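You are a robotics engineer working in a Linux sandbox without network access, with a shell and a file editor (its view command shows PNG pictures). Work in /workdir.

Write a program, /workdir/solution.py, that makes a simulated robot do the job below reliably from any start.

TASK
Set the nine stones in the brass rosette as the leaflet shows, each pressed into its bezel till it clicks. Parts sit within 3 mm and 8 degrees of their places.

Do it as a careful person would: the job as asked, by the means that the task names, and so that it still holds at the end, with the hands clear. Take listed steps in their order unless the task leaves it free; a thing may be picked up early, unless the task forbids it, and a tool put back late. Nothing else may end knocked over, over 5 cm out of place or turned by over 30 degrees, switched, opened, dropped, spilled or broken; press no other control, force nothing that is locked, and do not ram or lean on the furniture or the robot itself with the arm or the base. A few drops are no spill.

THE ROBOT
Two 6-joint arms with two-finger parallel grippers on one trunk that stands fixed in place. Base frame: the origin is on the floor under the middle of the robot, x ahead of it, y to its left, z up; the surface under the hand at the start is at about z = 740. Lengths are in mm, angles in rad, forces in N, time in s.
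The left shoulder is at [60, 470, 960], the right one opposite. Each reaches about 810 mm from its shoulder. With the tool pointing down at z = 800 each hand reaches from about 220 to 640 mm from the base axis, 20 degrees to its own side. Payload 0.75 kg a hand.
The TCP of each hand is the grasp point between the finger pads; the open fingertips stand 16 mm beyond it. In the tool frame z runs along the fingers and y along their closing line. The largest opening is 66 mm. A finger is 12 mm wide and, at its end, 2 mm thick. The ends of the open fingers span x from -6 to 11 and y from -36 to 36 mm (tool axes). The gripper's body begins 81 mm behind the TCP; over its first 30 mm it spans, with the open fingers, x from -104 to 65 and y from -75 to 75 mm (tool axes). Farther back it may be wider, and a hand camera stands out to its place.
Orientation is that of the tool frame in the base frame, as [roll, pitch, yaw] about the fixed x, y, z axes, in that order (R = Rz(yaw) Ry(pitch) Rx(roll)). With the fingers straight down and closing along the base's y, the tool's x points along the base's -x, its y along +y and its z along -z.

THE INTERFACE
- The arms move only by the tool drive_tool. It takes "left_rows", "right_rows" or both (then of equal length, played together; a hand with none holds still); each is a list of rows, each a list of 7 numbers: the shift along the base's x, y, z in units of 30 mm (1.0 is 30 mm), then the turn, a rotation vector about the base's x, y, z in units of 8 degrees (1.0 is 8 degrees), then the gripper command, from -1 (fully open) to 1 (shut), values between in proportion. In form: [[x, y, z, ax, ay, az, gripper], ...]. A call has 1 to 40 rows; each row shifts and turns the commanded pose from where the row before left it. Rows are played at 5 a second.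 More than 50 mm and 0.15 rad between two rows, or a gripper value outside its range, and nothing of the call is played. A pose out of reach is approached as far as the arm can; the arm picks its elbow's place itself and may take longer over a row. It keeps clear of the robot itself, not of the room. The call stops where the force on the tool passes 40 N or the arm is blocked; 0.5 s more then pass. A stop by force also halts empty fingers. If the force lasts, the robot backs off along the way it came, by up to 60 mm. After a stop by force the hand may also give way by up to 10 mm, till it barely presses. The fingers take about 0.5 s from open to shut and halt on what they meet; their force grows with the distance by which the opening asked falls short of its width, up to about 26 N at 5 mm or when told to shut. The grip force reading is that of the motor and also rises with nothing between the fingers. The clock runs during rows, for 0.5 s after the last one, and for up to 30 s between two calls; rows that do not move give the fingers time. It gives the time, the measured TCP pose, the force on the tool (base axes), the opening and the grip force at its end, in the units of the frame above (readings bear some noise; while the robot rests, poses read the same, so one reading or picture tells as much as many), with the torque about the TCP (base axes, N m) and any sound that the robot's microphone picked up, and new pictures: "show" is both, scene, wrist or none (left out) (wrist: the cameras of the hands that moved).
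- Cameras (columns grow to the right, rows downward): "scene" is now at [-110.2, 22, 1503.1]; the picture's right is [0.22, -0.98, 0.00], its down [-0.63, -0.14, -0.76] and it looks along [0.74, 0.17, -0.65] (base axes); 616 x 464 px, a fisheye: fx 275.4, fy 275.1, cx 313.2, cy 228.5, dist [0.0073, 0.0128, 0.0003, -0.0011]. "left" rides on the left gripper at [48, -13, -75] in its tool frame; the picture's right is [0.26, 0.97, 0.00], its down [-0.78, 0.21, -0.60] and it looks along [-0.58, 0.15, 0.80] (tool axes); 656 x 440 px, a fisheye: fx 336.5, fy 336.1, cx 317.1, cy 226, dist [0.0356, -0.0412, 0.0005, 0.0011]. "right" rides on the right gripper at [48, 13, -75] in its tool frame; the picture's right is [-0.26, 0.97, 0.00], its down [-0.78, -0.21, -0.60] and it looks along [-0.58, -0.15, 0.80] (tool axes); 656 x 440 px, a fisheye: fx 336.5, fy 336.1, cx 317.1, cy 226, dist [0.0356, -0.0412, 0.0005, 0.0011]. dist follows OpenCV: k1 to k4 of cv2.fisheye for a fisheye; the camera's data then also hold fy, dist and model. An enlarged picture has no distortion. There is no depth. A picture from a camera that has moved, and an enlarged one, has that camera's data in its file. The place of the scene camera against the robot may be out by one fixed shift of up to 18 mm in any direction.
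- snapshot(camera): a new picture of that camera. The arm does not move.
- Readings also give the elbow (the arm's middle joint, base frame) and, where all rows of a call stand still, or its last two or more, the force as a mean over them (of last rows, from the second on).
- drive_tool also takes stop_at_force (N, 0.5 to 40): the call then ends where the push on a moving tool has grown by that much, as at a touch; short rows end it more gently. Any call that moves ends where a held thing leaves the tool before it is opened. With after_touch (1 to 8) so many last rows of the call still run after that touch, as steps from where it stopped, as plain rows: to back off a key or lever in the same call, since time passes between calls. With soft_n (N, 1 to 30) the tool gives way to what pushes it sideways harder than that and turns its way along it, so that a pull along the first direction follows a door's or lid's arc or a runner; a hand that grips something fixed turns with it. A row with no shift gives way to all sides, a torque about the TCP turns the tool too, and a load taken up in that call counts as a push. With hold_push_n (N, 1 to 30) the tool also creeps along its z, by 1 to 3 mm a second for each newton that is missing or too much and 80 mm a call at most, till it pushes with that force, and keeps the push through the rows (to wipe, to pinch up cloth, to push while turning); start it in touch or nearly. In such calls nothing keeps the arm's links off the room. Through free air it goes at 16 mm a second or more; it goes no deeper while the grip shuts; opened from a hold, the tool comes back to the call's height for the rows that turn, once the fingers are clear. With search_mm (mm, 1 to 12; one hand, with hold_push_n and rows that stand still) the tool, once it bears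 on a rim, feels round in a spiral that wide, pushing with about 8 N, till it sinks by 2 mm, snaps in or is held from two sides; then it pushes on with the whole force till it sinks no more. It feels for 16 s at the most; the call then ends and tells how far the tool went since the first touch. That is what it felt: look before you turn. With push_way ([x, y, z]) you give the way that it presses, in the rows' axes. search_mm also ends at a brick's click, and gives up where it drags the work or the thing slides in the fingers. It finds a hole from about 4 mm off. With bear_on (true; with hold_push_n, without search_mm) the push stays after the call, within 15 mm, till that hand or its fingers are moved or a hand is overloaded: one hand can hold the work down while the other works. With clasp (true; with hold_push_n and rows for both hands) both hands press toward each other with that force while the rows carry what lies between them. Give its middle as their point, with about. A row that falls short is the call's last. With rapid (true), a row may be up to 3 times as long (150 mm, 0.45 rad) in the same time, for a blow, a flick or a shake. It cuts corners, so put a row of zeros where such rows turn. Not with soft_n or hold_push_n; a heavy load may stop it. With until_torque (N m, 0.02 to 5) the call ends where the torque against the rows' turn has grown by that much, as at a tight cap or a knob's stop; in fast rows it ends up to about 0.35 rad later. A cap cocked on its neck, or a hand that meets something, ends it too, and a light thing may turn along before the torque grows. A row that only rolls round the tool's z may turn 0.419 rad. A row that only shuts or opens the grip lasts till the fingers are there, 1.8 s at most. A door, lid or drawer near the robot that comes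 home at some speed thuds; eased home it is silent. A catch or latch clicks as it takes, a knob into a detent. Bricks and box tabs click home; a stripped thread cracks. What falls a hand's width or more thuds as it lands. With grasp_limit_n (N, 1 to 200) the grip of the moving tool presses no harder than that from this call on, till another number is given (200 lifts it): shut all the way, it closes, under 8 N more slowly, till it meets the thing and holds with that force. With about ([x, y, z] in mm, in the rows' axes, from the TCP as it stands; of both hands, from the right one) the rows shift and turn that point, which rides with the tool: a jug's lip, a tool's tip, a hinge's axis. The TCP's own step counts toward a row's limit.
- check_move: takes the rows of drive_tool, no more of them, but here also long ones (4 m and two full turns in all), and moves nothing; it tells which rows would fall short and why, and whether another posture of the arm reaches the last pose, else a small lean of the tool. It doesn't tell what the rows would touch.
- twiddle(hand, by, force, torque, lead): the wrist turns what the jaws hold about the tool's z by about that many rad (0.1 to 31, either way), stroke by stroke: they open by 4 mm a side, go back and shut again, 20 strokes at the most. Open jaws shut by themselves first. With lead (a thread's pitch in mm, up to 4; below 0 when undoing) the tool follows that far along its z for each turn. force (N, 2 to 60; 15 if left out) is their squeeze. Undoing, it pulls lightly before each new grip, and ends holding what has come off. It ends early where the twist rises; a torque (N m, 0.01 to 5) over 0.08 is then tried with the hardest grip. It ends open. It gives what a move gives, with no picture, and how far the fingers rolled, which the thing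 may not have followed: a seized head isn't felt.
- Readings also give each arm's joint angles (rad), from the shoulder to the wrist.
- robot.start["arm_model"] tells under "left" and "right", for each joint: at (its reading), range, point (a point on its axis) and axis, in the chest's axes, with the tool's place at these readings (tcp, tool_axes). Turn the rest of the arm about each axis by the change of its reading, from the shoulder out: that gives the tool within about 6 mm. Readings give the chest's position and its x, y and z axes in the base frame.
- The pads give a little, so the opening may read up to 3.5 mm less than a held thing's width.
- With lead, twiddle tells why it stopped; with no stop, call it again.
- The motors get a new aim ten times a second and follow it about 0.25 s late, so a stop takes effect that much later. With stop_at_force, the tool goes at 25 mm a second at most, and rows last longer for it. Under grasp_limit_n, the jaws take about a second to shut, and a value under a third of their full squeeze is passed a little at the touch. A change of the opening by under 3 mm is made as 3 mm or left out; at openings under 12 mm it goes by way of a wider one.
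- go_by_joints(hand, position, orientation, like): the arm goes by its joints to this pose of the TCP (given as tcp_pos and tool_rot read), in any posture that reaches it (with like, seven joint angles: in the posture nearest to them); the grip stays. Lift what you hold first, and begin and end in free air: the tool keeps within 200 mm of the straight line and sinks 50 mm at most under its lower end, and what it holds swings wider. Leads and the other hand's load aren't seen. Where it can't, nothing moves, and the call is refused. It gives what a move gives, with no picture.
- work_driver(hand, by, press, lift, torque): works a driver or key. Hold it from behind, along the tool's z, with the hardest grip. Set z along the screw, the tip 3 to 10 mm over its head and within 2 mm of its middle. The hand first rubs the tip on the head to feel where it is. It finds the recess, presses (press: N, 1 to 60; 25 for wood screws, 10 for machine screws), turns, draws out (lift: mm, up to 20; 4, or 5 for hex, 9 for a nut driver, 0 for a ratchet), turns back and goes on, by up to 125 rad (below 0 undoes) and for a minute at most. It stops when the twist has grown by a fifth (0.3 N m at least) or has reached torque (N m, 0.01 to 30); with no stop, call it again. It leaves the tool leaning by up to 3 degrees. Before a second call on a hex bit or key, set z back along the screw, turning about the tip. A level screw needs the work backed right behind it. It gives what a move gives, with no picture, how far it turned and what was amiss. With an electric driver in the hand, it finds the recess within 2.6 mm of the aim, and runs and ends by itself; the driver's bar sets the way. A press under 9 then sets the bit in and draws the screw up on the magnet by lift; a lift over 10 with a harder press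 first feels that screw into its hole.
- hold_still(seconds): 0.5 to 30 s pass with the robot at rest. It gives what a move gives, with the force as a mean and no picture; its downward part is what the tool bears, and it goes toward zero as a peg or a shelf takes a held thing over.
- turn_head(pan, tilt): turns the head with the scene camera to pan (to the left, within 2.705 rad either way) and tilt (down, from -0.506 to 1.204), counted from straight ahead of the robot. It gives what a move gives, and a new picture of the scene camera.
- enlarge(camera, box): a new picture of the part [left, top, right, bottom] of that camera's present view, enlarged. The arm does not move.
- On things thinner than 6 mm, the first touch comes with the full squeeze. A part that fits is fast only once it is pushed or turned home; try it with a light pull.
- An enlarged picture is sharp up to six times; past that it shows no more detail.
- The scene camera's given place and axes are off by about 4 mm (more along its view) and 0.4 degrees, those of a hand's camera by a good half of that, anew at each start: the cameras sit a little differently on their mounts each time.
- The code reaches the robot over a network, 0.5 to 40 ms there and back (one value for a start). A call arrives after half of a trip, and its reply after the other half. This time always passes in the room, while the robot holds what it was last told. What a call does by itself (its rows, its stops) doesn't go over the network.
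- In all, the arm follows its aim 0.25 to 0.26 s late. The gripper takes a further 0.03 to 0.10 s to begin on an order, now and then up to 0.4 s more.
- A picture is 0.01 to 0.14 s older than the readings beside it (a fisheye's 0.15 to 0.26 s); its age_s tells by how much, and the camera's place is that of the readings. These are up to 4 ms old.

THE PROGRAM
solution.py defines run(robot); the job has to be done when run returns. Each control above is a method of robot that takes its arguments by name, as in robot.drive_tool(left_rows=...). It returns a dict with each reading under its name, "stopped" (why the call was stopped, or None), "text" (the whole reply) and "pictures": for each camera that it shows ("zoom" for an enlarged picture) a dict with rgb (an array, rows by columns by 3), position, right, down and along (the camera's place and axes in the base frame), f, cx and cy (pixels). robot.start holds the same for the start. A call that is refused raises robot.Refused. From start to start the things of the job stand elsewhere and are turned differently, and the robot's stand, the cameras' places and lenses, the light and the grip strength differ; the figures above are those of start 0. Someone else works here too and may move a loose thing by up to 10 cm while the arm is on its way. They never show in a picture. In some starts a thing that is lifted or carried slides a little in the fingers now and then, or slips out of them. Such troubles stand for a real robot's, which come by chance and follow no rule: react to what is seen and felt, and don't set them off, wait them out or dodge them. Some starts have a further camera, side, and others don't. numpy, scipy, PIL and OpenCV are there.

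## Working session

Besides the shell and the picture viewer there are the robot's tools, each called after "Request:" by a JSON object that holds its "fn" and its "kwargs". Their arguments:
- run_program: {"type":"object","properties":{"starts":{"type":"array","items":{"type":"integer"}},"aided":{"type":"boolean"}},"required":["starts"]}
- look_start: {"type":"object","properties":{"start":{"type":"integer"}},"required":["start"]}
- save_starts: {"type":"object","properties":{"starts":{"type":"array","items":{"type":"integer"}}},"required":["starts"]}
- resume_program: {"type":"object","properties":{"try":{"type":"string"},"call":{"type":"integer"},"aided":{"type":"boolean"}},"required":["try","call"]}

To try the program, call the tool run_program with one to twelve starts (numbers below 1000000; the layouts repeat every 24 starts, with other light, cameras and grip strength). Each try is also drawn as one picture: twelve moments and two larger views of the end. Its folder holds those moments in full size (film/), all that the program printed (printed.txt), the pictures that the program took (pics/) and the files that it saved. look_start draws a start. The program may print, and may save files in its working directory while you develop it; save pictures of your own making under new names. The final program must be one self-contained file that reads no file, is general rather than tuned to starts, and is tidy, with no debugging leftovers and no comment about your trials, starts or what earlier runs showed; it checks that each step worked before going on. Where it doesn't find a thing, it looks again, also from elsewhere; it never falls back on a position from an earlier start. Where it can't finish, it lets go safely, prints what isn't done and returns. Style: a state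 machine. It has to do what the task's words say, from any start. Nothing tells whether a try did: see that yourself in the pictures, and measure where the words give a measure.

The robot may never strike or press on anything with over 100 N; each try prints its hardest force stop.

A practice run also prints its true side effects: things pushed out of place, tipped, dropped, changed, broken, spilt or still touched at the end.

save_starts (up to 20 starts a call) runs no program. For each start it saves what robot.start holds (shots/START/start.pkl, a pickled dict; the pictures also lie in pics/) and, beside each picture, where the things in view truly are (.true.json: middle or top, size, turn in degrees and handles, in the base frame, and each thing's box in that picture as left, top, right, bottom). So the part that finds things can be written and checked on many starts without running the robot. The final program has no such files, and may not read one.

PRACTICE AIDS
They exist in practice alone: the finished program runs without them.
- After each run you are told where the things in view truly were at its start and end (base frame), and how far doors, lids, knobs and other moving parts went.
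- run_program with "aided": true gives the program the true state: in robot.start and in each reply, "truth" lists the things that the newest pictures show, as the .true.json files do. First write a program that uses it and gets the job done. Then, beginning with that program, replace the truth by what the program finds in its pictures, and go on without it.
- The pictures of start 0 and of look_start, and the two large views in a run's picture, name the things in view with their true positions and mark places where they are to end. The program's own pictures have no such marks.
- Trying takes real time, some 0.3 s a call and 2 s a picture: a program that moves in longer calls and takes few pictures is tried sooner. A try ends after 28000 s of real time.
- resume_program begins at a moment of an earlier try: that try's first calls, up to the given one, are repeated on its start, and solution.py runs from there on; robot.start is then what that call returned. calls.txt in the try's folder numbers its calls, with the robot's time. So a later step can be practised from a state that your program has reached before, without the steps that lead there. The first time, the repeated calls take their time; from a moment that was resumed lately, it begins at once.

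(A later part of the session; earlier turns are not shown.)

```bash
cd /workdir; cat dev/p1.py dev/p2.py
```

```text
"""Sets the nine stones of the wall charm into its brass rosette, in the leaflet's order.

The rosette lies too far out for a hand to come straight down on every bezel.  So one arm slides
it closer, sets the stones and slides it back; the other arm passes over the stones on its side.
Things are located by fitting their edges to the pictures, and the same fits calibrate the arms.

Lengths are in mm, angles in rad, forces in N.  A frame is a 4 x 4 matrix.  The world is the base
frame as the scene camera sees it, with the table top at TABLE.
"""
from dataclasses import dataclass
from enum import Enum, auto
from functools import cached_property

import cv2
import numpy as np
from scipy.optimize import least_squares
from scipy.spatial.transform import Rotation

DEG = np.pi / 180
TABLE = 740.0
UP = np.array([0.0, 0.0, 1.0])


# ---------------------------------------------------------------- geometry

def frame(position=(0, 0, 0), axes=np.eye(3)):
    result = np.eye(4)
    result[:3, :3], result[:3, 3] = axes, position
    return result


def invert(pose):
    return frame(-pose[:3, :3].T @ pose[:3, 3], pose[:3, :3].T)


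def apply(pose, points):
    return np.asarray(points, float) @ pose[:3, :3].T + pose[:3, 3]


def from_vector(vector):
    """The frame with this shift and rotation vector."""
    return frame(vector[:3], Rotation.from_rotvec(vector[3:]).as_matrix())


def to_vector(pose):
    return np.r_[pose[:3, 3], Rotation.from_matrix(pose[:3, :3]).as_rotvec()]


def about_z(angle):
    c, s = np.cos(angle), np.sin(angle)
    return np.array([[c, -s, 0], [s, c, 0], [0, 0, 1]])


def about_y(angle):
    c, s = np.cos(angle), np.sin(angle)
    return np.array([[c, 0, s], [0, 1, 0], [-s, 0, c]])


def turned(angle):
    return frame(axes=about_z(angle))


def on_table(spot, yaw=0.0):
    return frame([spot[0], spot[1], TABLE], about_z(yaw))


def raised(pose, height):
    return frame(pose[:3, 3] + height * UP, pose[:3, :3])


def yaw_of(pose):
    return np.arctan2(pose[1, 0] - pose[0, 1], pose[0, 0] + pose[1, 1])


def tilt_of(pose):
    return np.arccos(np.clip(pose[2, 2], -1, 1))


def wrap(angle, period=2 * np.pi):
    return (angle + period / 2) % period - period / 2


def length(vectors):
    return np.linalg.norm(vectors, axis=-1)


def with_z(points, z):
    points = np.asarray(points, float)
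    return np.concatenate([points, np.broadcast_to(z, points.shape[:-1])[..., None]], -1)


def off_segment(points, start, end):
    """Distances of points from the stretch between start and end."""
    way = end - start
    share = np.clip((points - start) @ way / max(way @ way, 1e-9), 0, 1)
    return length(points - start - share[..., None] * way)


def ellipse(a, b, corners, phase=0.0):
    angles = np.arange(corners) * 2 * np.pi / corners + phase
    return np.c_[a * np.cos(angles), b * np.sin(angles)]


def mirrored(*half):
    half = np.array(half, float)
    return np.r_[half, (half * [1, -1])[::-1][half[::-1, 1] != 0]]


def side_normals(polygon):
    sides = np.roll(polygon, -1, 0) - polygon
    return sides[:, ::-1] * [1, -1] / np.maximum(length(sides), 1e-9)[:, None]


def grown(polygon, margin):
    after = side_normals(polygon)
    before = np.roll(after, 1, 0)
    return polygon + margin * (after + before) / (1 + np.sum(after * before, 1))[:, None]


def divide(polygon, step):
    """Evenly spread places on a polygon: the side of each, and its share of that side."""
    sides = length(np.roll(polygon, -1, 0) - polygon)
    ends = np.cumsum(sides)
    along = np.arange(step / 2, ends[-1], step)
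    side = np.searchsorted(ends, along)
    return side, (1 - (ends[side] - along) / sides[side])[:, None]


def between(corners, side, share):
    return corners[side] * (1 - share) + np.roll(corners, -1, 0)[side] * share


# ---------------------------------------------------------------- the parts

GIRDLE, CROWN = 12.0, 17.0      # a stone's straight wall ends at GIRDLE, its top at CROWN
PLATE_TOP, RIM_TOP = 4.6, 10.0  # heights of the rosette's plate and of its bezels
SEAT_RING, LOBE = 66.0, 32.0
ROSETTE_RADIUS = SEAT_RING + LOBE
LEAFLET_WIDTH = 420.0
GRIP_HEIGHT = 6.5               # of the fingertips over a stone's bottom


@dataclass
class Grip:
    place: np.ndarray   # of the hand in the frame of the thing held
    width: float
    risk: float         # how readily the thing turns or slides out of it


def pinches(outline, height):
    """For each closing direction, the best place for the fingertips on an upright prism."""
    rim = between(outline, *divide(outline, 0.1))

    def span(angle, across):
        local = rim @ about_z(angle)[:2, :2]
        touched = local[abs(local[:, 0] - across) < 4.5, 1]
        return touched.min(), touched.max()

    def pinch(angle, across):
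        low, high = span(angle, across)
        width = high - low
        sliding = max(width - np.ptp(span(angle, across + step)) for step in (-2, 0, 2)) / 4
        turning = max(width - np.ptp(span(angle + step, across)) for step in (-0.1, 0, 0.1)) / (0.1 * width)
        place = turned(angle) @ frame([across, (low + high) / 2, height])
        return Grip(place, width, sliding + turning + 0.01 * abs(across) + 0.002 * width)

    return [min((pinch(angle, across) for across in range(-4, 5)), key=lambda grip: grip.risk)
            for angle in np.arange(0, 360, 5) * DEG]


@dataclass(eq=False)
class Stone:
    """A stone's make.  Its frame lies in its bottom face, x pointing away from the rosette's middle."""
    name: str
    outline: np.ndarray
    domed: bool
    symmetry: int       # number of turns in which it fits its bezel
    bearing: float      # of its bezel from the rosette's loop, in degrees; None in the middle
    hue: float          # in degrees; None for black
    chroma: float

    @cached_property
    def seat(self):
        if self.bearing is None:
            return frame([0, 0, PLATE_TOP])
        return turned(self.bearing * DEG) @ frame([SEAT_RING, 0, PLATE_TOP])

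    @cached_property
    def corners(self):
        rings = [(1, 0), (1, GIRDLE)]
        if self.domed:
            rings += [(np.cos(a), GIRDLE + (CROWN - GIRDLE) * np.sin(a)) for a in np.array([22, 45, 68, 85]) * DEG]
        else:
            rings += [(0.61, CROWN)]
        return np.vstack([with_z(self.outline * scale, z) for scale, z in rings])

    @cached_property
    def radius(self):
        return length(self.outline).max()

    @cached_property
    def grips(self):
        return pinches(self.outline, GRIP_HEIGHT)


STONES = (  # in the leaflet's order
    Stone("glass eye", ellipse(18.6, 18.6, 48), True, 48, None, -99, 0.62),
    Stone("jade oblong", mirrored((8, 12.85), (6.83, 15), (-6.83, 15), (-8, 12.85)),
          False, 2, 180, 170, 0.46),
    Stone("turquoise drop", mirrored((18.15, 1.27), (0.99, 10.39), (-3.55, 10.98), (-8.18, 9.62), (-11.63, 6.61),
                                     (-13.58, 2.31)), True, 1, 0, -150, 0.7),
    Stone("onyx hexagon", ellipse(13.53, 13.53, 6, 30 * DEG), False, 6, 90, None, 0),
    Stone("lapis oval", ellipse(15, 10, 16), True, 2, 270, -106, 0.67),
    Stone("rose quartz marquise", mirrored((17.5, 0), (11.7, 5), (5.84, 8), (0, 9), (-5.84, 8), (-11.7, 5), (-17.5, 0)),
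          True, 2, 135, 16, 0.25),
    Stone("carnelian square", mirrored((11, 9), (9, 11), (-9, 11), (-11, 9)), False, 4, 315, 39, 0.9),
    Stone("amethyst trapeze", mirrored((9, 12.9), (7.59, 14.54), (-9.66, 8.49), (-11.03, 6.96)),
          False, 1, 45, -54, 0.45),
    Stone("citrine triangle", mirrored((14.46, 2.66), (-4.94, 13.88), (-9.5, 11.24)),
          False, 3, 225, 83, 0.64),
)
EYE, CITRINE = STONES[0], STONES[-1]


def plate_outline():
    half = np.pi / 8
    notch = SEAT_RING * np.cos(half) + np.sqrt(LOBE ** 2 - (SEAT_RING * np.sin(half)) ** 2)
    span = np.arctan2(notch * np.sin(half), notch * np.cos(half) - SEAT_RING)
    angles = np.linspace(-span, span, 13)[:-1]
    lobe = np.c_[SEAT_RING + LOBE * np.cos(angles), LOBE * np.sin(angles)]
    return np.vstack([lobe @ about_z(2 * half * k)[:2, :2].T for k in range(8)])


PLATE = plate_outline()


def rosette_edges():
    """Places where brass meets something else, in the rosette's frame (x toward its loop).

    Each has the corners of its cross-section, its outward normal, the side that the brass is on,
    and the index of the stone that hides it when set (or -1).
    """
    sections, normals, sides, owners = [], [], [], []

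    def add(polygon, step, section, outward, brass, owner):
        side, share = divide(polygon, step)
        points, normal = between(polygon, side, share), side_normals(polygon)[side]
        keep = (points[:, 0] < 90) | (abs(points[:, 1]) > 13)
        points, normal = points[keep], normal[keep]
        sections.append(np.stack([with_z(points + normal * out, z) for out, z in section], 1))
        normals.append(with_z(normal * outward, 0))
        sides.append(np.full(len(points), brass))
        owners.append(np.full(len(points), owner))

    rim = [(-0.98, RIM_TOP - 1.9), (-0.38, RIM_TOP), (0.83, RIM_TOP), (1.09, RIM_TOP - 1.13)]
    for index, stone in enumerate(STONES):
        inner = ellipse(19.03, 19.03, 16) if stone is EYE else stone.outline
        line = apply(stone.seat, with_z(grown(inner, 1.7), 0))[:, :2]
        add(line, 2.0, rim, 1, 1, -1)
        add(line, 2.0, rim, -1, 1, index)
    add(PLATE, 3.0, [(0, PLATE_TOP), (0, 0.8)] * 2, 1, -1, -1)
    return [np.concatenate(part) for part in (sections, normals, sides, owners)]


EDGE_SECTIONS, EDGE_NORMALS, EDGE_BRASS, EDGE_OWNERS = rosette_edges()


def finger(opening, side, height=16):
    """The end of a finger in the hand's frame: origin between the fingertips, y across them, z to the wrist."""
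    return np.array([[x, side * (opening / 2 + y), z] for z in (0, height)
                     for x in (-5 - 0.19 * z, 5 + 0.35 * z) for y in (0.09 * z - 0.1, 1.55 + 0.46 * z)])


# ---------------------------------------------------------------- vision

CHROMA_AXES = np.array([[1, -1, 0], [1, 1, -2]]) / np.sqrt([[2], [6]])


def ramp(values, low, high):
    return np.clip((values - low) / (high - low), 0, 1).astype(np.float32)


def sample(image, pixels, outside=0):
    pixels = pixels.astype(np.float32)
    return cv2.remap(image, pixels[..., 0], pixels[..., 1], cv2.INTER_LINEAR,
                     borderMode=cv2.BORDER_CONSTANT, borderValue=outside)


def blur(image, sigma):
    return cv2.GaussianBlur(image, (0, 0), sigma)


def camera_of(picture):
    axes = np.array([picture["right"], picture["down"], picture["along"]]).T
    return frame(picture["position"], Rotation.from_matrix(axes).as_matrix())


class View:
    """An enlarged picture, with the place of its camera in the world."""

    def __init__(self, picture, camera):
        self.camera = camera
        self.focal = picture["f"]
        self.middle = np.array([picture["cx"], picture["cy"]])
        self.raw = blur(picture["rgb"].astype(np.float32), 0.7)
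        some = self.raw[::4, ::4].reshape(-1, 3)
        grey = some[(length(np.log(some + 10) @ CHROMA_AXES.T) < 0.35) & (some.min(1) > 55) & (some.max(1) < 235)]
        white = np.median(grey, 0) if len(grey) > 300 else np.full(3, 128.0)
        self.rgb = self.raw * (white.mean() / white).astype(np.float32)
        logs = np.log(self.rgb + 10)
        self.chroma = logs @ CHROMA_AXES.T.astype(np.float32)
        self.light = logs.mean(2) - np.float32(np.log(white.mean() + 10))

    @cached_property
    def brass(self):
        red, green, blue = self.rgb.transpose(2, 0, 1)
        yellow = (np.minimum(red, 1.3 * green) - blue) / (red + 12)
        return np.maximum(ramp(yellow, 0, 0.5), ramp(self.raw[..., :2].min(2), 225, 250))

    @cached_property
    def black(self):
        """Where the gripper is in the way."""
        dark = ((self.light < -0.6) & (self.brass < 0.4)).astype(np.uint8)
        return cv2.dilate(cv2.morphologyEx(dark, cv2.MORPH_OPEN, np.ones((9, 9))), np.ones((7, 7)))

    @cached_property
    def ridges(self):
        """Sharp edges, as vectors at twice the angle of their normals."""
        across, down = (cv2.Sobel(self.raw, cv2.CV_32F, *order) / 8 for order in ((1, 0), (0, 1)))
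        doubled = np.stack([np.sum(across ** 2 - down ** 2, 2), np.sum(2 * across * down, 2)], -1)
        size = length(doubled) + 1e-6
        contrast = np.sqrt(size) / (length(self.raw) + 30)
        return doubled * (ramp(contrast - blur(contrast, 3), 0.002, 0.015) / size)[..., None]

    def likeness(self, stone):
        """How much each pixel has the stone's colour, from 0 to 1."""
        strength = length(self.chroma)
        if stone.hue is None:
            return ramp(self.light, -0.45, -0.85) * ramp(strength, 0.35, 0.2)
        hue = np.arctan2(self.chroma[..., 1], self.chroma[..., 0])
        return (ramp(abs(wrap(hue - stone.hue * DEG)), 36 * DEG, 18 * DEG)
                * ramp(strength, 0.25 * stone.chroma, 0.55 * stone.chroma)
                * ramp(strength, 3.0 * stone.chroma, 2.2 * stone.chroma))

    def pixels(self, pose, points):
        local = apply(invert(self.camera) @ pose, points)
        return self.middle + self.focal * local[..., :2] / np.maximum(local[..., 2:], 5)

    def ray(self, pixel):
        return self.camera[:3, :3] @ np.r_[(pixel - self.middle) / self.focal, 1]

    def scale(self, pose):
        """Pixels to the mm at this frame."""
        return self.focal / max((invert(self.camera) @ pose)[2, 3], 20)

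    def cover(self, solids, margin):
        """Mask of what these convex solids, given as (frame, corners), hide."""
        mask = np.zeros(self.light.shape, np.uint8)
        for pose, corners in solids:
            hull = cv2.convexHull(np.int32(self.pixels(pose, corners)))
            cv2.fillConvexPoly(mask, hull, 1)
            cv2.polylines(mask, [hull], True, 1, int(2 * margin * self.scale(pose)) + 1)
        return mask

    def map(self, image, pose, xs, ys, z):
        """The image as it lies on a plane of this frame; rows go with y, columns with x."""
        return sample(image, self.pixels(pose, with_z(np.stack(np.meshgrid(xs, ys), -1), z)))


@dataclass
class Fit:
    pose: np.ndarray
    share: float    # of the model's visible edges that the picture bears out
    count: int      # of those edges


def best_offsets(response, offsets):
    """Place and height of the peak in each row."""
    at = np.clip(response.argmax(1), 1, len(offsets) - 2)
    before, peak, after = (response[np.arange(len(at)), at + k] for k in (-1, 0, 1))
    fine = np.clip(0.5 * (before - after) / np.minimum(before - 2 * peak + after, -1e-6), -1, 1)
    return offsets[at] + (offsets[1] - offsets[0]) * fine, peak


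def search_lines(pixels, normals, reach):
    offsets = np.linspace(-reach, reach, 2 * int(min(2 * reach, 20)) + 1)
    return offsets, pixels[:, None] + normals[:, None] * offsets[:, None]


def fit_edges(view, pose, measure, reaches, prior, spread):
    """Moves a pose till the edges that `measure` finds within each reach (in pixels) lie on the model's.

    `spread` tells how far the result may be expected from `prior`, along and about that frame's axes.
    """
    stiffness = 1 / np.asarray(spread, float) ** 2
    for reach in reaches:
        points, normals, offsets, weights, visible = measure(pose, reach)
        goals = np.sum(view.pixels(pose, points) * normals, 1) + offsets
        tolerance = max(0.7, reach / 4)
        for loosen in (3, 1.5, 1, 1):
            to_camera = invert(view.camera) @ pose
            local = apply(to_camera, points)
            errors = np.sum(view.pixels(pose, points) * normals, 1) - goals
            pull = np.c_[normals, -np.sum(normals * local[:, :2], 1) / local[:, 2]] @ to_camera[:3, :3]
            pull *= view.focal / np.maximum(local[:, 2:], 5)
            slopes = np.c_[pull, np.cross(points, pull)]
            trust = weights * visible / (1 + (errors / tolerance / loosen) ** 2) ** 2 / tolerance ** 2
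            normal_matrix = slopes.T @ (slopes * trust[:, None]) + np.diag(stiffness)
            gradient = slopes.T @ (trust * errors) + stiffness * to_vector(invert(prior) @ pose)
            pose = pose @ from_vector(-np.linalg.solve(normal_matrix, gradient))
    count = int(np.sum(visible & (weights > 0.2) & (abs(errors) < 1.2)))
    return Fit(pose, count / max(visible.sum(), 1), count)


def outline_kernel(polygon, size, inner, outer):
    """Correlation kernel that answers to this polygon's boundary."""
    mask = np.zeros((size, size), np.uint8)
    cv2.fillPoly(mask, [np.int32((polygon + (size - 1) / 2) * 16)], 255, cv2.LINE_AA, 4)
    mask = mask.astype(np.float32) / 255
    return blur(mask, inner) - blur(mask, outer)


def best_match(image, kernel):
    """Height and place, from the image's middle, of the highest correlation."""
    scores = cv2.matchTemplate(image, kernel, cv2.TM_CCORR)
    _, peak, _, place = cv2.minMaxLoc(scores)
    return peak, np.array(place) - (np.array(scores.shape[::-1]) - 1) / 2


def search_rosette(view, guess, shift, turn, heights=(0,)):
    """The rosette's rough pose by its scalloped outline, within `shift` and `turn` of the guess."""
    contrast = (2 * view.brass - 1) * (1 - view.black)
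    grid = np.arange(-110 - shift, 110 + shift + 1.0, 2)
    maps = [view.map(contrast, guess, grid, grid, PLATE_TOP + height) for height in heights]
    found = []
    for angle in np.linspace(-turn, turn, 2 * int(turn / (2 * DEG)) + 1):
        kernel = outline_kernel(PLATE @ about_z(angle)[:2, :2].T / 2, 111, 0.7, 3.5)
        for image, height in zip(maps, heights):
            peak, place = best_match(image, kernel)
            found.append((peak, guess @ frame([*2 * place, height], about_z(angle))))
    return max(found, key=lambda match: match[0])[1]


def fit_rosette(view, guess, spread, reach, filled=(), solids=()):
    """Fits the rosette's rims and outline.  `filled` bezels hold their stones; `solids` may hide parts."""
    wanted = ~np.isin(EDGE_OWNERS, [STONES.index(stone) for stone in filled])
    sections, outward, brass_side = EDGE_SECTIONS[wanted], EDGE_NORMALS[wanted], EDGE_BRASS[wanted]
    middles = sections.mean(1)

    def measure(pose, reach):
        hidden = view.black | view.cover([*solids, *((pose @ stone.seat, stone.corners) for stone in filled)], 0.4)
        here = view.pixels(pose, middles)
        tangents = view.pixels(pose, middles + 0.1 * np.cross(UP, outward)) - here
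        normals = tangents[:, ::-1] * [-1, 1] / np.maximum(length(tangents), 1e-9)[:, None]
        normals *= np.sign(np.sum((view.pixels(pose, middles + outward) - here) * normals, 1))[:, None]
        outermost = np.einsum("nkj,nj->nk", view.pixels(pose, sections), normals).argmax(1)
        points = sections[np.arange(len(sections)), outermost]
        pixels = view.pixels(pose, points)
        offsets, lines = search_lines(pixels, normals, reach)
        step = normals[:, None] * max(1, reach / 8)
        response = (sample(view.brass, lines + step) - sample(view.brass, lines - step)) * brass_side[:, None]
        found, strength = best_offsets(response * (sample(hidden, lines, 1) == 0), offsets)
        return points, normals, found, ramp(strength, 0.12, 0.45), sample(hidden, pixels[None], 1)[0] == 0

    reaches = [max(reach * view.scale(guess) * 0.65 ** k, 2.5) for k in range(7)]
    return fit_edges(view, guess, measure, reaches, guess, spread)


def silhouette(view, pose, corners):
    """Points on the outline of a convex solid, with their outward normals in the picture."""
    pixels = view.pixels(pose, corners)
    hull = cv2.convexHull(pixels.astype(np.float32), returnPoints=False)[:, 0]
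    side, share = divide(pixels[hull], max(1.5, 0.5 * view.scale(pose)))
    return between(corners[hull], side, share), side_normals(pixels[hull])[side]


def colour_steps(view, pose, points, normals, reach):
    """Offset and strength of the sharpest change of colour across each point."""
    offsets, lines = search_lines(view.pixels(pose, points), normals, reach)
    step = normals[:, None] * max(1, reach / 8)
    outer, inner = sample(view.raw, lines + step), sample(view.raw, lines - step)
    response = length(outer - inner) / (length(outer + inner) + 60)
    found, strength = best_offsets(response * np.exp(-0.5 * (offsets / reach) ** 2), offsets)
    return found, ramp(strength, 0.01, 0.07)


def within(view, pixels):
    return np.all((pixels > 4) & (pixels < np.array(view.light.shape[::-1]) - 5), 1)


def stone_edges(view, stone, pose):
    """A stone's outline and, if it is a cut one, the near side of its girdle."""
    points, normals = silhouette(view, pose, stone.corners)
    if stone.domed:
        return points, normals
    side, share = divide(stone.outline, 0.7)
    girdle, facing = with_z(between(stone.outline, side, share), GIRDLE), side_normals(stone.outline)[side]
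    toward = (invert(pose) @ view.camera)[:3, 3] - girdle
    near = np.sum(toward[:, :2] * facing, 1) > 0.2 * length(toward)
    girdle, along = girdle[near], with_z(facing[near][:, ::-1] * [-1, 1], 0)
    tangents = view.pixels(pose, girdle + 0.1 * along) - view.pixels(pose, girdle)
    return np.r_[points, girdle], np.r_[normals, tangents[:, ::-1] * [-1, 1] / length(tangents)[:, None]]


def fit_stone(view, stone, guess, spread, reach, hidden=None):
    """Fits a stone's edges, starting within `reach` mm of them."""
    def measure(pose, reach):
        points, normals = stone_edges(view, stone, pose)
        pixels = view.pixels(pose, points)
        visible = within(view, pixels)
        if hidden is not None:
            visible &= sample(hidden, pixels[None], 1)[0] == 0
        return (points, normals, *colour_steps(view, pose, points, normals, reach), visible)

    reaches = [max(reach * view.scale(guess) * 0.7 ** k, 2.5) for k in range(6)]
    return fit_edges(view, guess, measure, reaches, guess, spread)


def stone_kernel(view, stone, pose, middle, cell, half):
    """Correlation kernel for a stone's colour and for the ridges of its edges."""
    hull = cv2.convexHull(np.float32(view.pixels(pose, stone.corners)))[:, 0]
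    points, normals = stone_edges(view, stone, pose)
    places = np.clip(np.rint((view.pixels(pose, points) - middle) / cell).astype(int) + half, 0, 2 * half)
    ridges = np.zeros((2 * half + 1, 2 * half + 1, 2), np.float32)
    ridges[places[:, 1], places[:, 0]] = np.c_[normals[:, 0] ** 2 - normals[:, 1] ** 2, 2 * normals.prod(1)]
    return np.dstack([outline_kernel((hull - middle) / cell, 2 * half + 1, 0.8, 3.0), 2.5 * blur(ridges, 1.0)])


def search_stone(view, stone, guess, shift, spread, turn=np.pi, hidden=None):
    """Finds a stone within `shift` mm and `turn` of the guess."""
    grain = 0.7
    cell = grain * view.scale(guess)
    likeness = view.likeness(stone)
    layers = blur(np.dstack([likeness, view.ridges * np.float32(cell / 3)]), 0.5 * cell)
    middle = view.pixels(guess, 8 * UP)
    half = int((stone.radius + 14) / grain)
    grid = np.arange(-half - int(shift / grain), half + int(shift / grain) + 1) * cell
    patch = sample(layers, middle + np.stack(np.meshgrid(grid, grid), -1))
    turn = min(turn, np.pi / stone.symmetry)
    angles = np.linspace(-turn, turn, 2 * int(turn / (5 * DEG)) + 1) if turn > 5 * DEG else np.zeros(1)
    matches = [best_match(patch, stone_kernel(view, stone, guess @ turned(angle), middle, cell, half))
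               for angle in angles]
    peaks = np.array([peak for peak, _ in matches])
    eye = apply(invert(guess), view.camera[:3, 3])
    fits = []
    for _ in range(3):
        best = peaks.argmax()
        if peaks[best] <= 0:
            break
        peaks[abs(wrap(angles - angles[best], 2 * np.pi / stone.symmetry)) < 17 * DEG] = 0
        ray = guess[:3, :3].T @ view.ray(middle + matches[best][1] * cell)
        spot = (eye + ray * (8 - eye[2]) / ray[2])[:2]
        fit = fit_stone(view, stone, guess @ frame([*spot, 0], about_z(angles[best])), spread, 2.0, hidden)
        inside = view.cover([(fit.pose, stone.corners)], 0) > 0
        if inside.any() and likeness[inside].mean() > 0.25:
            fits.append(fit)
    return max(fits, key=lambda fit: fit.share, default=Fit(guess, 0.0, 0))


def fit_fingers(view, opening):
    """Fits the ends of both fingers in a view whose camera is placed in the hand's frame."""
    def measure(pose, reach):
        points, normals = (np.concatenate(part) for part in
                           zip(*(silhouette(view, pose, finger(opening, side)) for side in (-1, 1))))
        pixels = view.pixels(pose, points)
        offsets, lines = search_lines(pixels, normals, reach)
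        step = normals[:, None] * max(1, reach / 8)
        found, strength = best_offsets(sample(view.light, lines + step) - sample(view.light, lines - step), offsets)
        return points, normals, found, ramp(strength, 0.05, 0.25), within(view, pixels) & (points[:, 2] < 15.5)

    return fit_edges(view, np.eye(4), measure, (40, 30, 20, 12, 7, 4, 3, 3), np.eye(4), (3, 3, 3, 1e-4, 1e-4, 1e-4))


def find_leaflet(view, behind):
    """The frame at the middle of the leaflet's foot, a long step from table to paper; x points behind it."""
    xs, ys = np.arange(-100, 200.0, 3), np.arange(-420, 420.0, 6)
    found = []
    for angle in np.arange(-30, 31, 2) * DEG:
        origin = on_table(behind, angle)
        light = view.map(view.light, origin, xs, ys, 0)
        step = np.clip(np.roll(light, -2, 1) - np.roll(light, 2, 1), -0.2, 0.2)
        step = cv2.blur(step, (1, int(LEAFLET_WIDTH / 6)))[:, 3:-3] - 2e-4 * xs[3:-3]
        row, column = np.unravel_index(step.argmax(), step.shape)
        found.append((step[row, column], origin @ frame([xs[3 + column], ys[row], 0])))
    return max(found, key=lambda match: match[0])[1]


def find_blobs(view, stone, xs, ys, allowed):
    """Spots on the table that have this stone's colour and size, the likeliest first."""
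    cell = xs[1] - xs[0]
    likeness = view.map(blur(view.likeness(stone), 0.7), on_table((0, 0)), xs, ys, 9) * allowed
    size = np.sqrt(cv2.contourArea(np.float32(stone.outline)) / np.pi) / cell
    score = blur(likeness, 0.7 * size) - 2 * cv2.blur(likeness, (int(7 * size) | 1,) * 2)
    spots = []
    while len(spots) < 3 and score.max() > 0.1:
        row, column = np.unravel_index(score.argmax(), score.shape)
        spots.append(np.array([xs[column], ys[row]]))
        cv2.circle(score, (int(column), int(row)), int(28 / cell), 0, -1)
    return spots
```

```bash
cd /workdir; cat dev/p3.py dev/p4.py
```

```text
# ---------------------------------------------------------------- the arms

class Setback(Exception):
    """A step didn't work out; the program lets go, looks again and goes on from what it sees."""


UPPER_ARM, UPPER_BEND, FOREARM, WRIST = np.hypot(59.55, 300), np.arctan2(59.55, 300), 300.0, 199.8
HAND = frame([3.5, 0, 16], np.diag([-1.0, 1.0, -1.0]))  # in the tool's frame
HAND_BODY = np.array([[x, y, z] for x in (-62, 108) for y in (-75, 75) for z in (97, 127)], float)
HAND_BOX = [150, 10, 490, 350]  # the part of a hand camera's picture that is enlarged
JOINT_LOW = np.array([-3.0, -1.7, 0.4, -1.0, 0.16, -2.9])
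JOINT_HIGH = np.array([3.0, 1.21, 2.9, 1.0, 2.1, 2.9])
FRICTION = np.array([2.5, 17, 8, 4, 5, 2]) / 1000  # how far a joint's aim leads it, to either side
DROOP = np.array([0, -18, 0, 0, 0, 0]) / 1000
LEVERS = np.array([500, 500, 400, 200, 200, 30])  # mm at the fingertips for each rad
FULL_OPENING = 66.0
# Errors of the readings: joint offsets, sag of three joints, shift of the base, offset of the hand.
ERROR_SPREAD = np.r_[[0.04] * 6, [0.015] * 3, 12, 12, 5, [1.5] * 3, [0.005] * 3]


class Arm:
    """One arm: where its hand truly is, and moves that make up for the friction in its joints."""

    def __init__(self, robot, side):
        self.robot, self.side = robot, side
        self.sense = -1 if side == "left" else 1
        self.shoulder = np.array([60, -470.0 * self.sense, 960])
        self.errors = np.zeros(len(ERROR_SPREAD))
        self.sightings = []
        self.eye = None         # the camera in the hand's frame
        self.opening = FULL_OPENING
        self.droop = DROOP.copy()
        self.friction = FRICTION.copy()
        self.heading = np.zeros(6)  # the way each joint went last
        self.parked = False
        self.read(robot.start)
        self.aim = self.joints

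    # Kinematics

    def tool_at(self, joints):
        waist = about_z(self.sense * joints[0])
        forearm = waist @ about_y(joints[1] + joints[2])
        axes = forearm @ about_z(self.sense * joints[3]) @ about_y(joints[4]) @ about_z(self.sense * joints[5])
        upper = waist @ about_y(joints[1] + UPPER_BEND)
        return frame(self.shoulder + UPPER_ARM * upper[:, 2] + FOREARM * forearm[:, 2] + WRIST * axes[:, 2], axes)

    def joints_for_tool(self, tool):
        wrist = tool[:3, 3] - WRIST * tool[:3, 2] - self.shoulder
        bend = np.arccos(np.clip((wrist @ wrist - UPPER_ARM ** 2 - FOREARM ** 2) / (2 * UPPER_ARM * FOREARM), -1, 1))
        upper = (np.arctan2(length(wrist[:2]), wrist[2])
                 - np.arctan2(FOREARM * np.sin(bend), UPPER_ARM + FOREARM * np.cos(bend)))
        waist = np.arctan2(wrist[1], wrist[0])
        rest = (about_z(waist) @ about_y(upper + bend)).T @ tool[:3, :3]
        return np.array([self.sense * waist, upper - UPPER_BEND, bend + UPPER_BEND,
                         self.sense * np.arctan2(rest[1, 2], rest[0, 2]), np.arccos(np.clip(rest[2, 2], -1, 1)),
                         self.sense * np.arctan2(rest[2, 1], -rest[2, 0])])

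    @staticmethod
    def misreading(joints, errors):
        pitches = np.cumsum(joints[[1, 2, 4]]) + [UPPER_BEND, 0, 0]
        overhang = np.cumsum((np.sin(pitches) * [UPPER_ARM, FOREARM, WRIST])[::-1])[::-1]
        result = errors[:6].copy()
        result[[1, 2, 4]] += errors[6:9] * (overhang - [500, 250, 0]) / 500
        return result

    def hand_at(self, joints, errors):
        tool = self.tool_at(joints + self.misreading(joints, errors))
        return frame(errors[9:12]) @ tool @ HAND @ from_vector(errors[12:])

    def joints_for(self, hand):
        """The joint readings at which the hand truly has this pose."""
        true = self.joints_for_tool(frame(-self.errors[9:12]) @ hand @ invert(HAND @ from_vector(self.errors[12:])))
        return true - self.misreading(true - self.errors[:6], self.errors)

    def margin(self, hand):
        """How far the nearest joint stays from its limit at this pose; below 0 if it is out of reach."""
        joints = self.joints_for(hand)
        return min((joints - JOINT_LOW).min(), (JOINT_HIGH - joints).min())

    def bearing(self, spot):
        way = spot[:2] - self.shoulder[:2]
        return np.arctan2(way[1], way[0])

    def distance(self, spots):
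        return length(spots[..., :2] - self.shoulder[:2])

    @property
    def hand(self):
        return self.hand_at(self.joints, self.errors)

    # Seeing and calibrating

    def look(self):
        picture = self.robot.enlarge(camera=self.side, box=HAND_BOX)["pictures"]["zoom"]
        if self.eye is None:
            given = invert(self.tool_at(self.joints) @ HAND) @ camera_of(picture)
            fit = fit_fingers(View(picture, given), self.width)
            dbg('fingers', self.side, fit.share, fit.pose[:3, 3])  #dbg
            if fit.share < 0.5:
                raise Setback("the %s hand's camera doesn't show its fingertips" % self.side)
            self.eye = invert(fit.pose) @ given
        return View(picture, self.hand @ self.eye)

    def learn(self, view, seen, known, spread):
        """Refits the arm's errors to one more sighting of a known frame; returns how that moves what was seen."""
        sighting = (self.joints, self.eye @ invert(view.camera) @ seen, invert(known), np.array(spread))
        apart = [old for old in self.sightings if abs(old[0] - self.joints).max() > 0.08]
        self.sightings = apart[-30:] + [sighting]

        def misfit(scaled):
            errors = scaled * ERROR_SPREAD
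            return np.concatenate([scaled] + [to_vector(back @ self.hand_at(joints, errors) @ local) / sigma
                                              for joints, local, back, sigma in self.sightings])

        before = self.hand
        self.errors = least_squares(misfit, self.errors / ERROR_SPREAD, loss="soft_l1", f_scale=2, max_nfev=12).x * ERROR_SPREAD
        change = self.hand @ invert(before)
        view.camera = change @ view.camera
        dbg('learn', self.side, 'before', to_vector(invert(known) @ seen) * MD, 'after', to_vector(invert(known) @ change @ seen) * MD)  #dbg
        return change

    # Moving

    def read(self, reply):
        side = self.side
        axes = Rotation.from_euler("xyz", reply[side + "_tool_rot"]).as_matrix()
        self.joints = self.joints_for_tool(frame(reply[side + "_tcp_pos"], axes))
        self.width = reply[side + "_width"]
        self.force = np.array(reply.get(side + "_mean force", reply[side + "_contact_force"]))
        self.text = reply["text"]

    def play(self, aims, rest=2):
        """Sends the arm through these joint aims, one row each, and lets it come to rest."""
        grip = 1 - 2 * self.opening / FULL_OPENING
        tools = [self.tool_at(aim) for aim in (self.aim, *aims)]
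        rows = []
        for start, end in zip(tools, tools[1:]):
            shift = (end[:3, 3] - start[:3, 3]) / 30
            turn = to_vector(end @ invert(start))[3:] / (8 * DEG)
            parts = int(max(length(shift) / 1.6, length(turn) / 1.05)) + 1
            rows += [[*map(float, np.r_[shift, turn] / parts), grip]] * parts
        rows += [[0.0] * 6 + [grip]] * rest
        self.parked = False
        for first in range(0, len(rows), 40):
            reply = self.robot.drive_tool(**{self.side + "_rows": rows[first:first + 40]})
            self.read(reply)
            if reply["stopped"]:
                self.aim = self.joints
                raise Setback("the %s arm was stopped: %s" % (self.side, reply["stopped"]))
        if aims:
            self.aim = aims[-1]
        trace(self)  #dbg

    def way(self, goal, step):
        """Joint readings along a straight, gently begun and ended line to the goal."""
        first, last = self.joints, self.joints_for(goal)
        if self.margin(goal) < -0.04:
            raise Setback("a pose is out of the %s arm's reach" % self.side)
        start = self.hand[:3, 3]
        count = int(1.5 * max(length(goal[:3, 3] - start) / step, abs(last - first).max() / 0.12)) + 1
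        times = np.arange(1, count + 1) / count
        way = []
        for share in times ** 2 * (3 - 2 * times):
            axes = self.hand_at(first + share * (last - first), self.errors)[:3, :3]
            way.append(self.joints_for(frame(start + share * (goal[:3, 3] - start), axes)))
        return way

    def move(self, goal, step=35, free=True):
        """Moves the hand to a pose.  In `free` air the miss teaches how far the joints droop."""
        aims, reached, aim = [], self.joints, self.aim
        for joints in self.way(goal, step):
            going = abs(joints - reached) * LEVERS > 0.12
            self.heading = np.where(going, np.sign(joints - reached), self.heading)
            aim = np.where(going, joints + self.droop + self.heading * self.friction, aim)
            reached = np.where(going, joints, reached)
            aims.append(aim)
        moved = aim != self.aim
        self.goal = reached  #dbg
        self.play(aims)
        if free:
            self.droop = np.where(moved, self.aim - self.joints - self.heading * self.friction, self.droop)

    def miss(self, goal):
        return goal[:3, 3] - self.hand[:3, 3]

    def settle(self, goal, tolerance, tries=5):
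        """Moves to a pose and corrects till the hand is within the tolerance, twice that in height."""
        for _ in range(tries):
            self.move(goal)
            dbg('   settle', self.miss(goal), level=2)  #dbg
            if length(self.miss(goal) * [1, 1, 0.5]) < tolerance:
                return True
        return False

    def set_opening(self, opening):
        self.opening = float(np.clip(opening, 0, FULL_OPENING))
        self.play([], rest=4)

    def rise(self, height):
        """Goes straight up till the fingertips are at least this high over the table."""
        hand = self.hand
        if hand[2, 3] < TABLE + height - 10:
            self.move(raised(hand, TABLE + height - hand[2, 3]), free=False)

    def park(self):
        """Takes the hand out of the scene camera's way; going by joints also makes its aim known exactly."""
        if self.parked:
            return
        tool = frame([300, -450 * self.sense, 1000], HAND[:3, :3])
        self.rise(110)
        self.aim = self.joints_for_tool(tool)
        reply = self.robot.go_by_joints(hand=self.side, position=tool[:3, 3].tolist(), orientation=[np.pi, 0.0, np.pi],
                                        like=np.insert(self.aim, 2, 0).tolist())
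        self.read(reply)
        self.parked = True


# ---------------------------------------------------------------- the table, seen from the head

AREA_X, AREA_Y = np.arange(190, 780.0, 2), np.arange(-520, 520.0, 2)
AREA = with_z(np.stack(np.meshgrid(AREA_X, AREA_Y), -1), TABLE)


def upright(pose):
    return frame(pose[:3, 3], about_z(yaw_of(pose)))


def apart(first, second):
    """Distance along the table, and turn, between two frames."""
    return length(first[:2, 3] - second[:2, 3]), abs(wrap(yaw_of(first) - yaw_of(second)))


class Scene:
    """The scene camera, held still, and where it has last seen each thing."""

    def __init__(self, robot):
        self.robot = robot
        self.lens = robot.turn_head(pan=0.0, tilt=0.87)["pictures"]["scene"]
        self.camera = camera_of(self.lens)
        self.rosette = None
        self.leaflet = None
        self.loose = {}

    def look(self, points):
        """An enlarged view that holds these points."""
        local = apply(invert(self.camera), np.reshape(points, (-1, 3)))
        off = length(local[:, :2]) + 1e-9
        pixels = self.lens["f"] * local[:, :2] * (np.arctan2(off, local[:, 2]) / off)[:, None]
        half = max(np.ptp(pixels, axis=0).max() / 2, 52)
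        middle = (pixels.min(0) + pixels.max(0)) / 2 + [self.lens["cx"], self.lens["cy"]]
        middle = np.clip(middle, half, np.array(self.lens["rgb"].shape[1::-1]) - half)
        box = [int(edge) for edge in (*(middle - half), *(middle + half))]
        return View(self.robot.enlarge(camera="scene", box=box)["pictures"]["zoom"], self.camera)

    def survey(self, filled):
        """Brings the places of the rosette and of the stones that aren't set up to date."""
        overview = self.look(AREA[[0, 0, -1, -1], [0, -1, 0, -1]])
        self.find_rosette(overview, filled)
        overview.camera = self.camera
        if self.leaflet is None:
            self.leaflet = find_leaflet(overview, self.rosette[:2, 3] + [200, 0])
        behind = apply(invert(self.leaflet), AREA)
        allowed = (behind[..., 0] < 0) | (abs(behind[..., 1]) > LEAFLET_WIDTH / 2 + 100)
        for stone in filled:
            allowed &= length(AREA[..., :2] - (self.rosette @ stone.seat)[:2, 3]) > stone.radius + 6
        off_brass = length(AREA[..., :2] - self.rosette[:2, 3]) > ROSETTE_RADIUS + 2
        spots = {stone: find_blobs(overview, stone, AREA_X, AREA_Y, allowed & (off_brass | (stone is not CITRINE)))
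                 for stone in STONES if stone not in filled}
        self.loose = {stone: pose for stone, pose in self.loose.items()
                      if any(length(spot - pose[:2, 3]) < 11 for spot in spots.get(stone, ()))}
        for stone in spots:
            if stone not in self.loose:
                self.find_stone(stone, spots[stone])

    def find_rosette(self, overview, filled):
        if self.rosette is not None:
            fit = fit_rosette(overview, self.rosette, (9, 9, 0.1, 1e-4, 1e-4, 0.1), 5, filled)
            distance, turn = apart(fit.pose, self.rosette)
            if fit.share > 0.5 and distance < 1.5 and turn < DEG:
                return
        guess = search_rosette(overview, on_table((480, 0)), 350, np.pi / 8)
        view = self.look(guess[:3, 3])
        first = self.leaflet is None
        guess = search_rosette(view, guess, 16, 6 * DEG, (-20, -10, 0, 10, 20) if first else (0,))
        spread = (20, 20, 20, 0.01, 0.01, 0.1) if first else (20, 20, 0.1, 1e-4, 1e-4, 0.1)
        fit = max((fit_rosette(view, guess @ turned(k * np.pi / 4), spread, 4, filled) for k in range(8)),
                  key=lambda fit: fit.share)
        dbg('scene rosette', fit.share, to_vector(fit.pose) * MD)  #dbg
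        if fit.share < 0.5:
            raise Setback("the rosette isn't to be seen")
        self.rosette = on_table(fit.pose[:2, 3], yaw_of(fit.pose))
        if first:   # the rosette lies flat on the table, which corrects the camera's height and tilt
            self.camera = self.rosette @ invert(fit.pose) @ self.camera

    def find_stone(self, stone, spots):
        for spot in spots:
            if any(length(spot - pose[:2, 3]) < 12 for pose in self.loose.values()):
                continue
            guess = on_table(spot)
            view = self.look(guess[:3, 3])
            fit = search_stone(view, stone, guess, 12, (20, 20, 0.3, 0.01, 0.01, 1))
            dbg('scene', stone.name, fit.share, to_vector(fit.pose) * MD)  #dbg
            keep('scene stone', view, stone=stone.name, guess=guess, pose=fit.pose, share=fit.share)  #dbg
            if fit.share > 0.72:
                self.loose[stone] = upright(fit.pose)
                return
```

```bash
cd /workdir; cat dev/p5.py
```

```text
# ---------------------------------------------------------------- planning

LEANS = np.array([0, 8, 14, 20, 25, 30, 35, 40, 44, 48]) * DEG
WORK_REACH = 495.0      # of the rosette's middle from the working arm's shoulder
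PICK_REACH = 545.0      # of a stone that is laid ready for that arm
DECK_EDGE = 180.0       # the robot's own deck ends at this x
HOVER = 45.0            # of the fingertips over a grip, for a look at it
CARRY = 29.0            # of a carried stone over the table
SPOTS = np.stack(np.meshgrid(np.arange(270, 641.0, 15), np.arange(-390, 391.0, 15)), -1).reshape(-1, 2)


def leaning(lean):
    """From an upright grip to the hand's frame, with the fingers pointing forward by `lean`."""
    return frame([3 * np.sin(lean), 0, 0], about_y(-lean))


def is_clear(arm, scene, hand, opening):
    """Whether the hand stays off the leaflet, which leans back, and off the robot's deck."""
    body = apply(invert(scene.leaflet) @ hand, HAND_BODY)
    if np.any((body[:, 0] > 0.4 * body[:, 2] - 10) & (abs(body[:, 1]) < LEAFLET_WIDTH / 2 + 80)):
        return False
    fingers = apply(hand, np.r_[finger(opening, -1, 55), finger(opening, 1, 55)])
    return fingers[:, 0].min() - arm.errors[9] > DECK_EDGE


def crowding(scene, stone, hand, opening):
    """By how much the open fingers come too near to other stones."""
    ends = apply(hand, np.r_[finger(opening, -1, 13), finger(opening, 1, 13)])[:, :2]
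    gaps = [length(ends - pose[:2, 3]).min() - other.radius for other, pose in scene.loose.items() if other is not stone]
    return max(0.0, 5 - min(gaps, default=5))


def open_for(grip):
    return min(grip.width + 16, FULL_OPENING)


def plan_grasp(arm, scene, stone, pose, lean, extra=lambda hand: 0.0):
    """The cheapest way for this arm to take a stone at this lean, as (cost, grip, hand), or None."""
    options = []
    for grip in stone.grips:
        hand = upright(pose) @ grip.place @ leaning(lean)
        margin = min(arm.margin(hand), arm.margin(raised(hand, HOVER)) + 0.03)
        if margin > 0 and is_clear(arm, scene, hand, open_for(grip)):
            cost = (grip.risk + 3 * max(0.0, 0.07 - margin) + 0.02 * abs(arm.joints_for(hand)[5])
                    + 0.2 * crowding(scene, stone, hand, open_for(grip)) + extra(hand))
            options.append((cost, grip, hand))
    return min(options, key=lambda option: option[0], default=None)


def seat_turn(arm, rosette, stone, held):
    """The turn, among those in which the stone fits its bezel, that suits the arm best, and its cost."""
    def cost(turn):
        hand = rosette @ stone.seat @ turned(turn) @ invert(held)
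        return 0.03 * abs(arm.joints_for(hand)[5]) + (10 if arm.margin(hand) < 0.02 else 0)

    return min((cost(turn), turn) for turn in np.arange(stone.symmetry) * 2 * np.pi / stone.symmetry)


def plan_setting(arm, scene, stone, pose):
    """A grasp from straight above with which the stone can also be put into its bezel, or None."""
    plan = plan_grasp(arm, scene, stone, pose, 0.0,
                      lambda hand: seat_turn(arm, scene.rosette, stone, invert(hand) @ upright(pose))[0])
    return plan if plan and plan[0] < 5 else None


def track_gap(rosette, goal, spots):
    """How far these spots stay from the rosette, loop and all, as it slides straight to the goal."""
    loop = rosette[:2, 0] * 106
    return np.minimum(off_segment(spots, rosette[:2, 3], goal) - ROSETTE_RADIUS,
                      off_segment(spots, rosette[:2, 3] + loop, goal + loop) - 12)


def in_the_way(scene, goal):
    return [stone for stone, pose in scene.loose.items()
            if 0 < track_gap(scene.rosette, scene.rosette[:2, 3], pose[:2, 3])
            and track_gap(scene.rosette, goal, pose[:2, 3]) < stone.radius + 6]


def plan_workplace(arms, scene):
    """The arm that is to set the stones, and the spot where the rosette is to lie meanwhile."""
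    options = []
    for arm in arms:
        passes = sum(arm.distance(pose[:2, 3]) > PICK_REACH + 30 for pose in scene.loose.values())
        for spot in [scene.rosette[:2, 3], *SPOTS]:
            if spot[0] > 345 and abs(spot[1]) < 330 and 380 < arm.distance(spot) <= WORK_REACH:
                slide = length(spot - scene.rosette[:2, 3])
                options.append((slide + 40 * len(in_the_way(scene, spot)) + 25 * passes, arm, spot))
    return min(options, key=lambda option: option[0])[1:]


def set_down_pose(arm, hand, held, spot):
    """The hand's pose that stands the held stone on this spot; a leaning hand faces away from its shoulder."""
    stone = hand @ held
    heading = arm.bearing(stone[:2, 3]) if tilt_of(hand) < 4 * DEG else yaw_of(hand)
    return on_table(spot, yaw_of(stone) + arm.bearing(spot) - heading) @ invert(held)


def plan_shift(arms, worker, scene, stone, workplace):
    """How to bring a stone off the rosette's track and toward the worker, as (arm, lean, spot), or None."""
    pose = scene.loose[stone]
    others = [other[:2, 3] for name, other in scene.loose.items() if name is not stone]
    room = np.min([length(SPOTS - other) for other in others] + [np.full(len(SPOTS), 100.0)], 0)
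    gap = track_gap(scene.rosette, workplace, SPOTS)
    costs = (0.02 * np.maximum(worker.distance(SPOTS) - PICK_REACH, 0) + 0.002 * length(SPOTS - pose[:2, 3])
             + 0.01 * np.maximum(75 - room, 0) + 0.01 * np.maximum(55 - gap, 0))
    order = [k for k in costs.argsort() if room[k] > 52 and gap[k] > 36 and length(SPOTS[k] - pose[:2, 3]) > 25]
    options = []
    for arm in arms:
        for lean in LEANS:
            plan = plan_grasp(arm, scene, stone, pose, lean)
            if plan is None:
                continue
            cost, grip, hand = plan
            for k in order:
                if arm.distance(SPOTS[k]) < 600 + 180 * lean:
                    end = set_down_pose(arm, hand, invert(hand) @ pose, SPOTS[k])
                    if arm.margin(end) > 0.03 and is_clear(arm, scene, end, open_for(grip)):
                        options.append((cost + costs[k] + 0.5 * lean, arm, lean, SPOTS[k]))
                        break
    return min(options, key=lambda option: option[0])[1:] if options else None


def plan_slide(arm, scene, goal, height):
    """A grip on the rosette's middle, and the farthest pose toward the goal that it can be slid to with it."""
    start = scene.rosette
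    turn = wrap(yaw_of(goal) - yaw_of(start))
    for share in (1, 0.8, 0.6, 0.4, 0.2):
        end = on_table(start[:2, 3] + share * (goal[:2, 3] - start[:2, 3]), yaw_of(start) + share * turn)
        options = []
        for lean in LEANS:
            for heading in arm.bearing(start[:2, 3]) + np.arange(-40, 41, 5) * DEG:
                grip = frame([0, 0, height + 5 * np.sin(lean)], about_z(heading - yaw_of(start))) @ leaning(lean)
                margin = min(arm.margin(pose @ grip) for pose in (start, end, raised(start, HOVER), raised(end, HOVER)))
                if margin > 0 and all(is_clear(arm, scene, pose @ grip, 56) for pose in (start, end)):
                    twist = max(abs(arm.joints_for(pose @ grip)[3]) for pose in (start, end))
                    options.append((lean + 8 * max(0.0, 0.08 - margin) + 0.2 * twist, grip))
        if options:
            return min(options, key=lambda option: option[0])[1], end
    raise Setback("the rosette is out of the %s arm's reach" % arm.side)


def plan_views(arm, scene, count):
    """Poses, as unlike each other as may be, from which the hand's camera sees the rosette."""
    middle = scene.rosette[:3, 3]
    options = []
    for heading in arm.bearing(middle) + np.array([0, -35, 35, -70, 70]) * DEG:
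        for lean in np.array([0, 15, 30]) * DEG:
            for distance in (90, 130, 190):
                axes = about_z(heading) @ about_y(-lean)
                hand = frame(middle + axes @ (np.array([44.5, 0, -91]) + (distance + 90) * about_y(-0.38)[:, 2]), axes)
                if hand[2, 3] > TABLE + 65 and arm.margin(hand) > 0.1 and is_clear(arm, scene, hand, FULL_OPENING):
                    options.append(hand)
    chosen = options[:1]
    while 0 < len(chosen) < min(count, len(options)):
        taken = np.array([arm.joints_for(hand) for hand in chosen])
        chosen.append(max(options, key=lambda hand: length((arm.joints_for(hand) - taken) * [3, 2, 1, 1, 1, 1]).min()))
    return chosen
```

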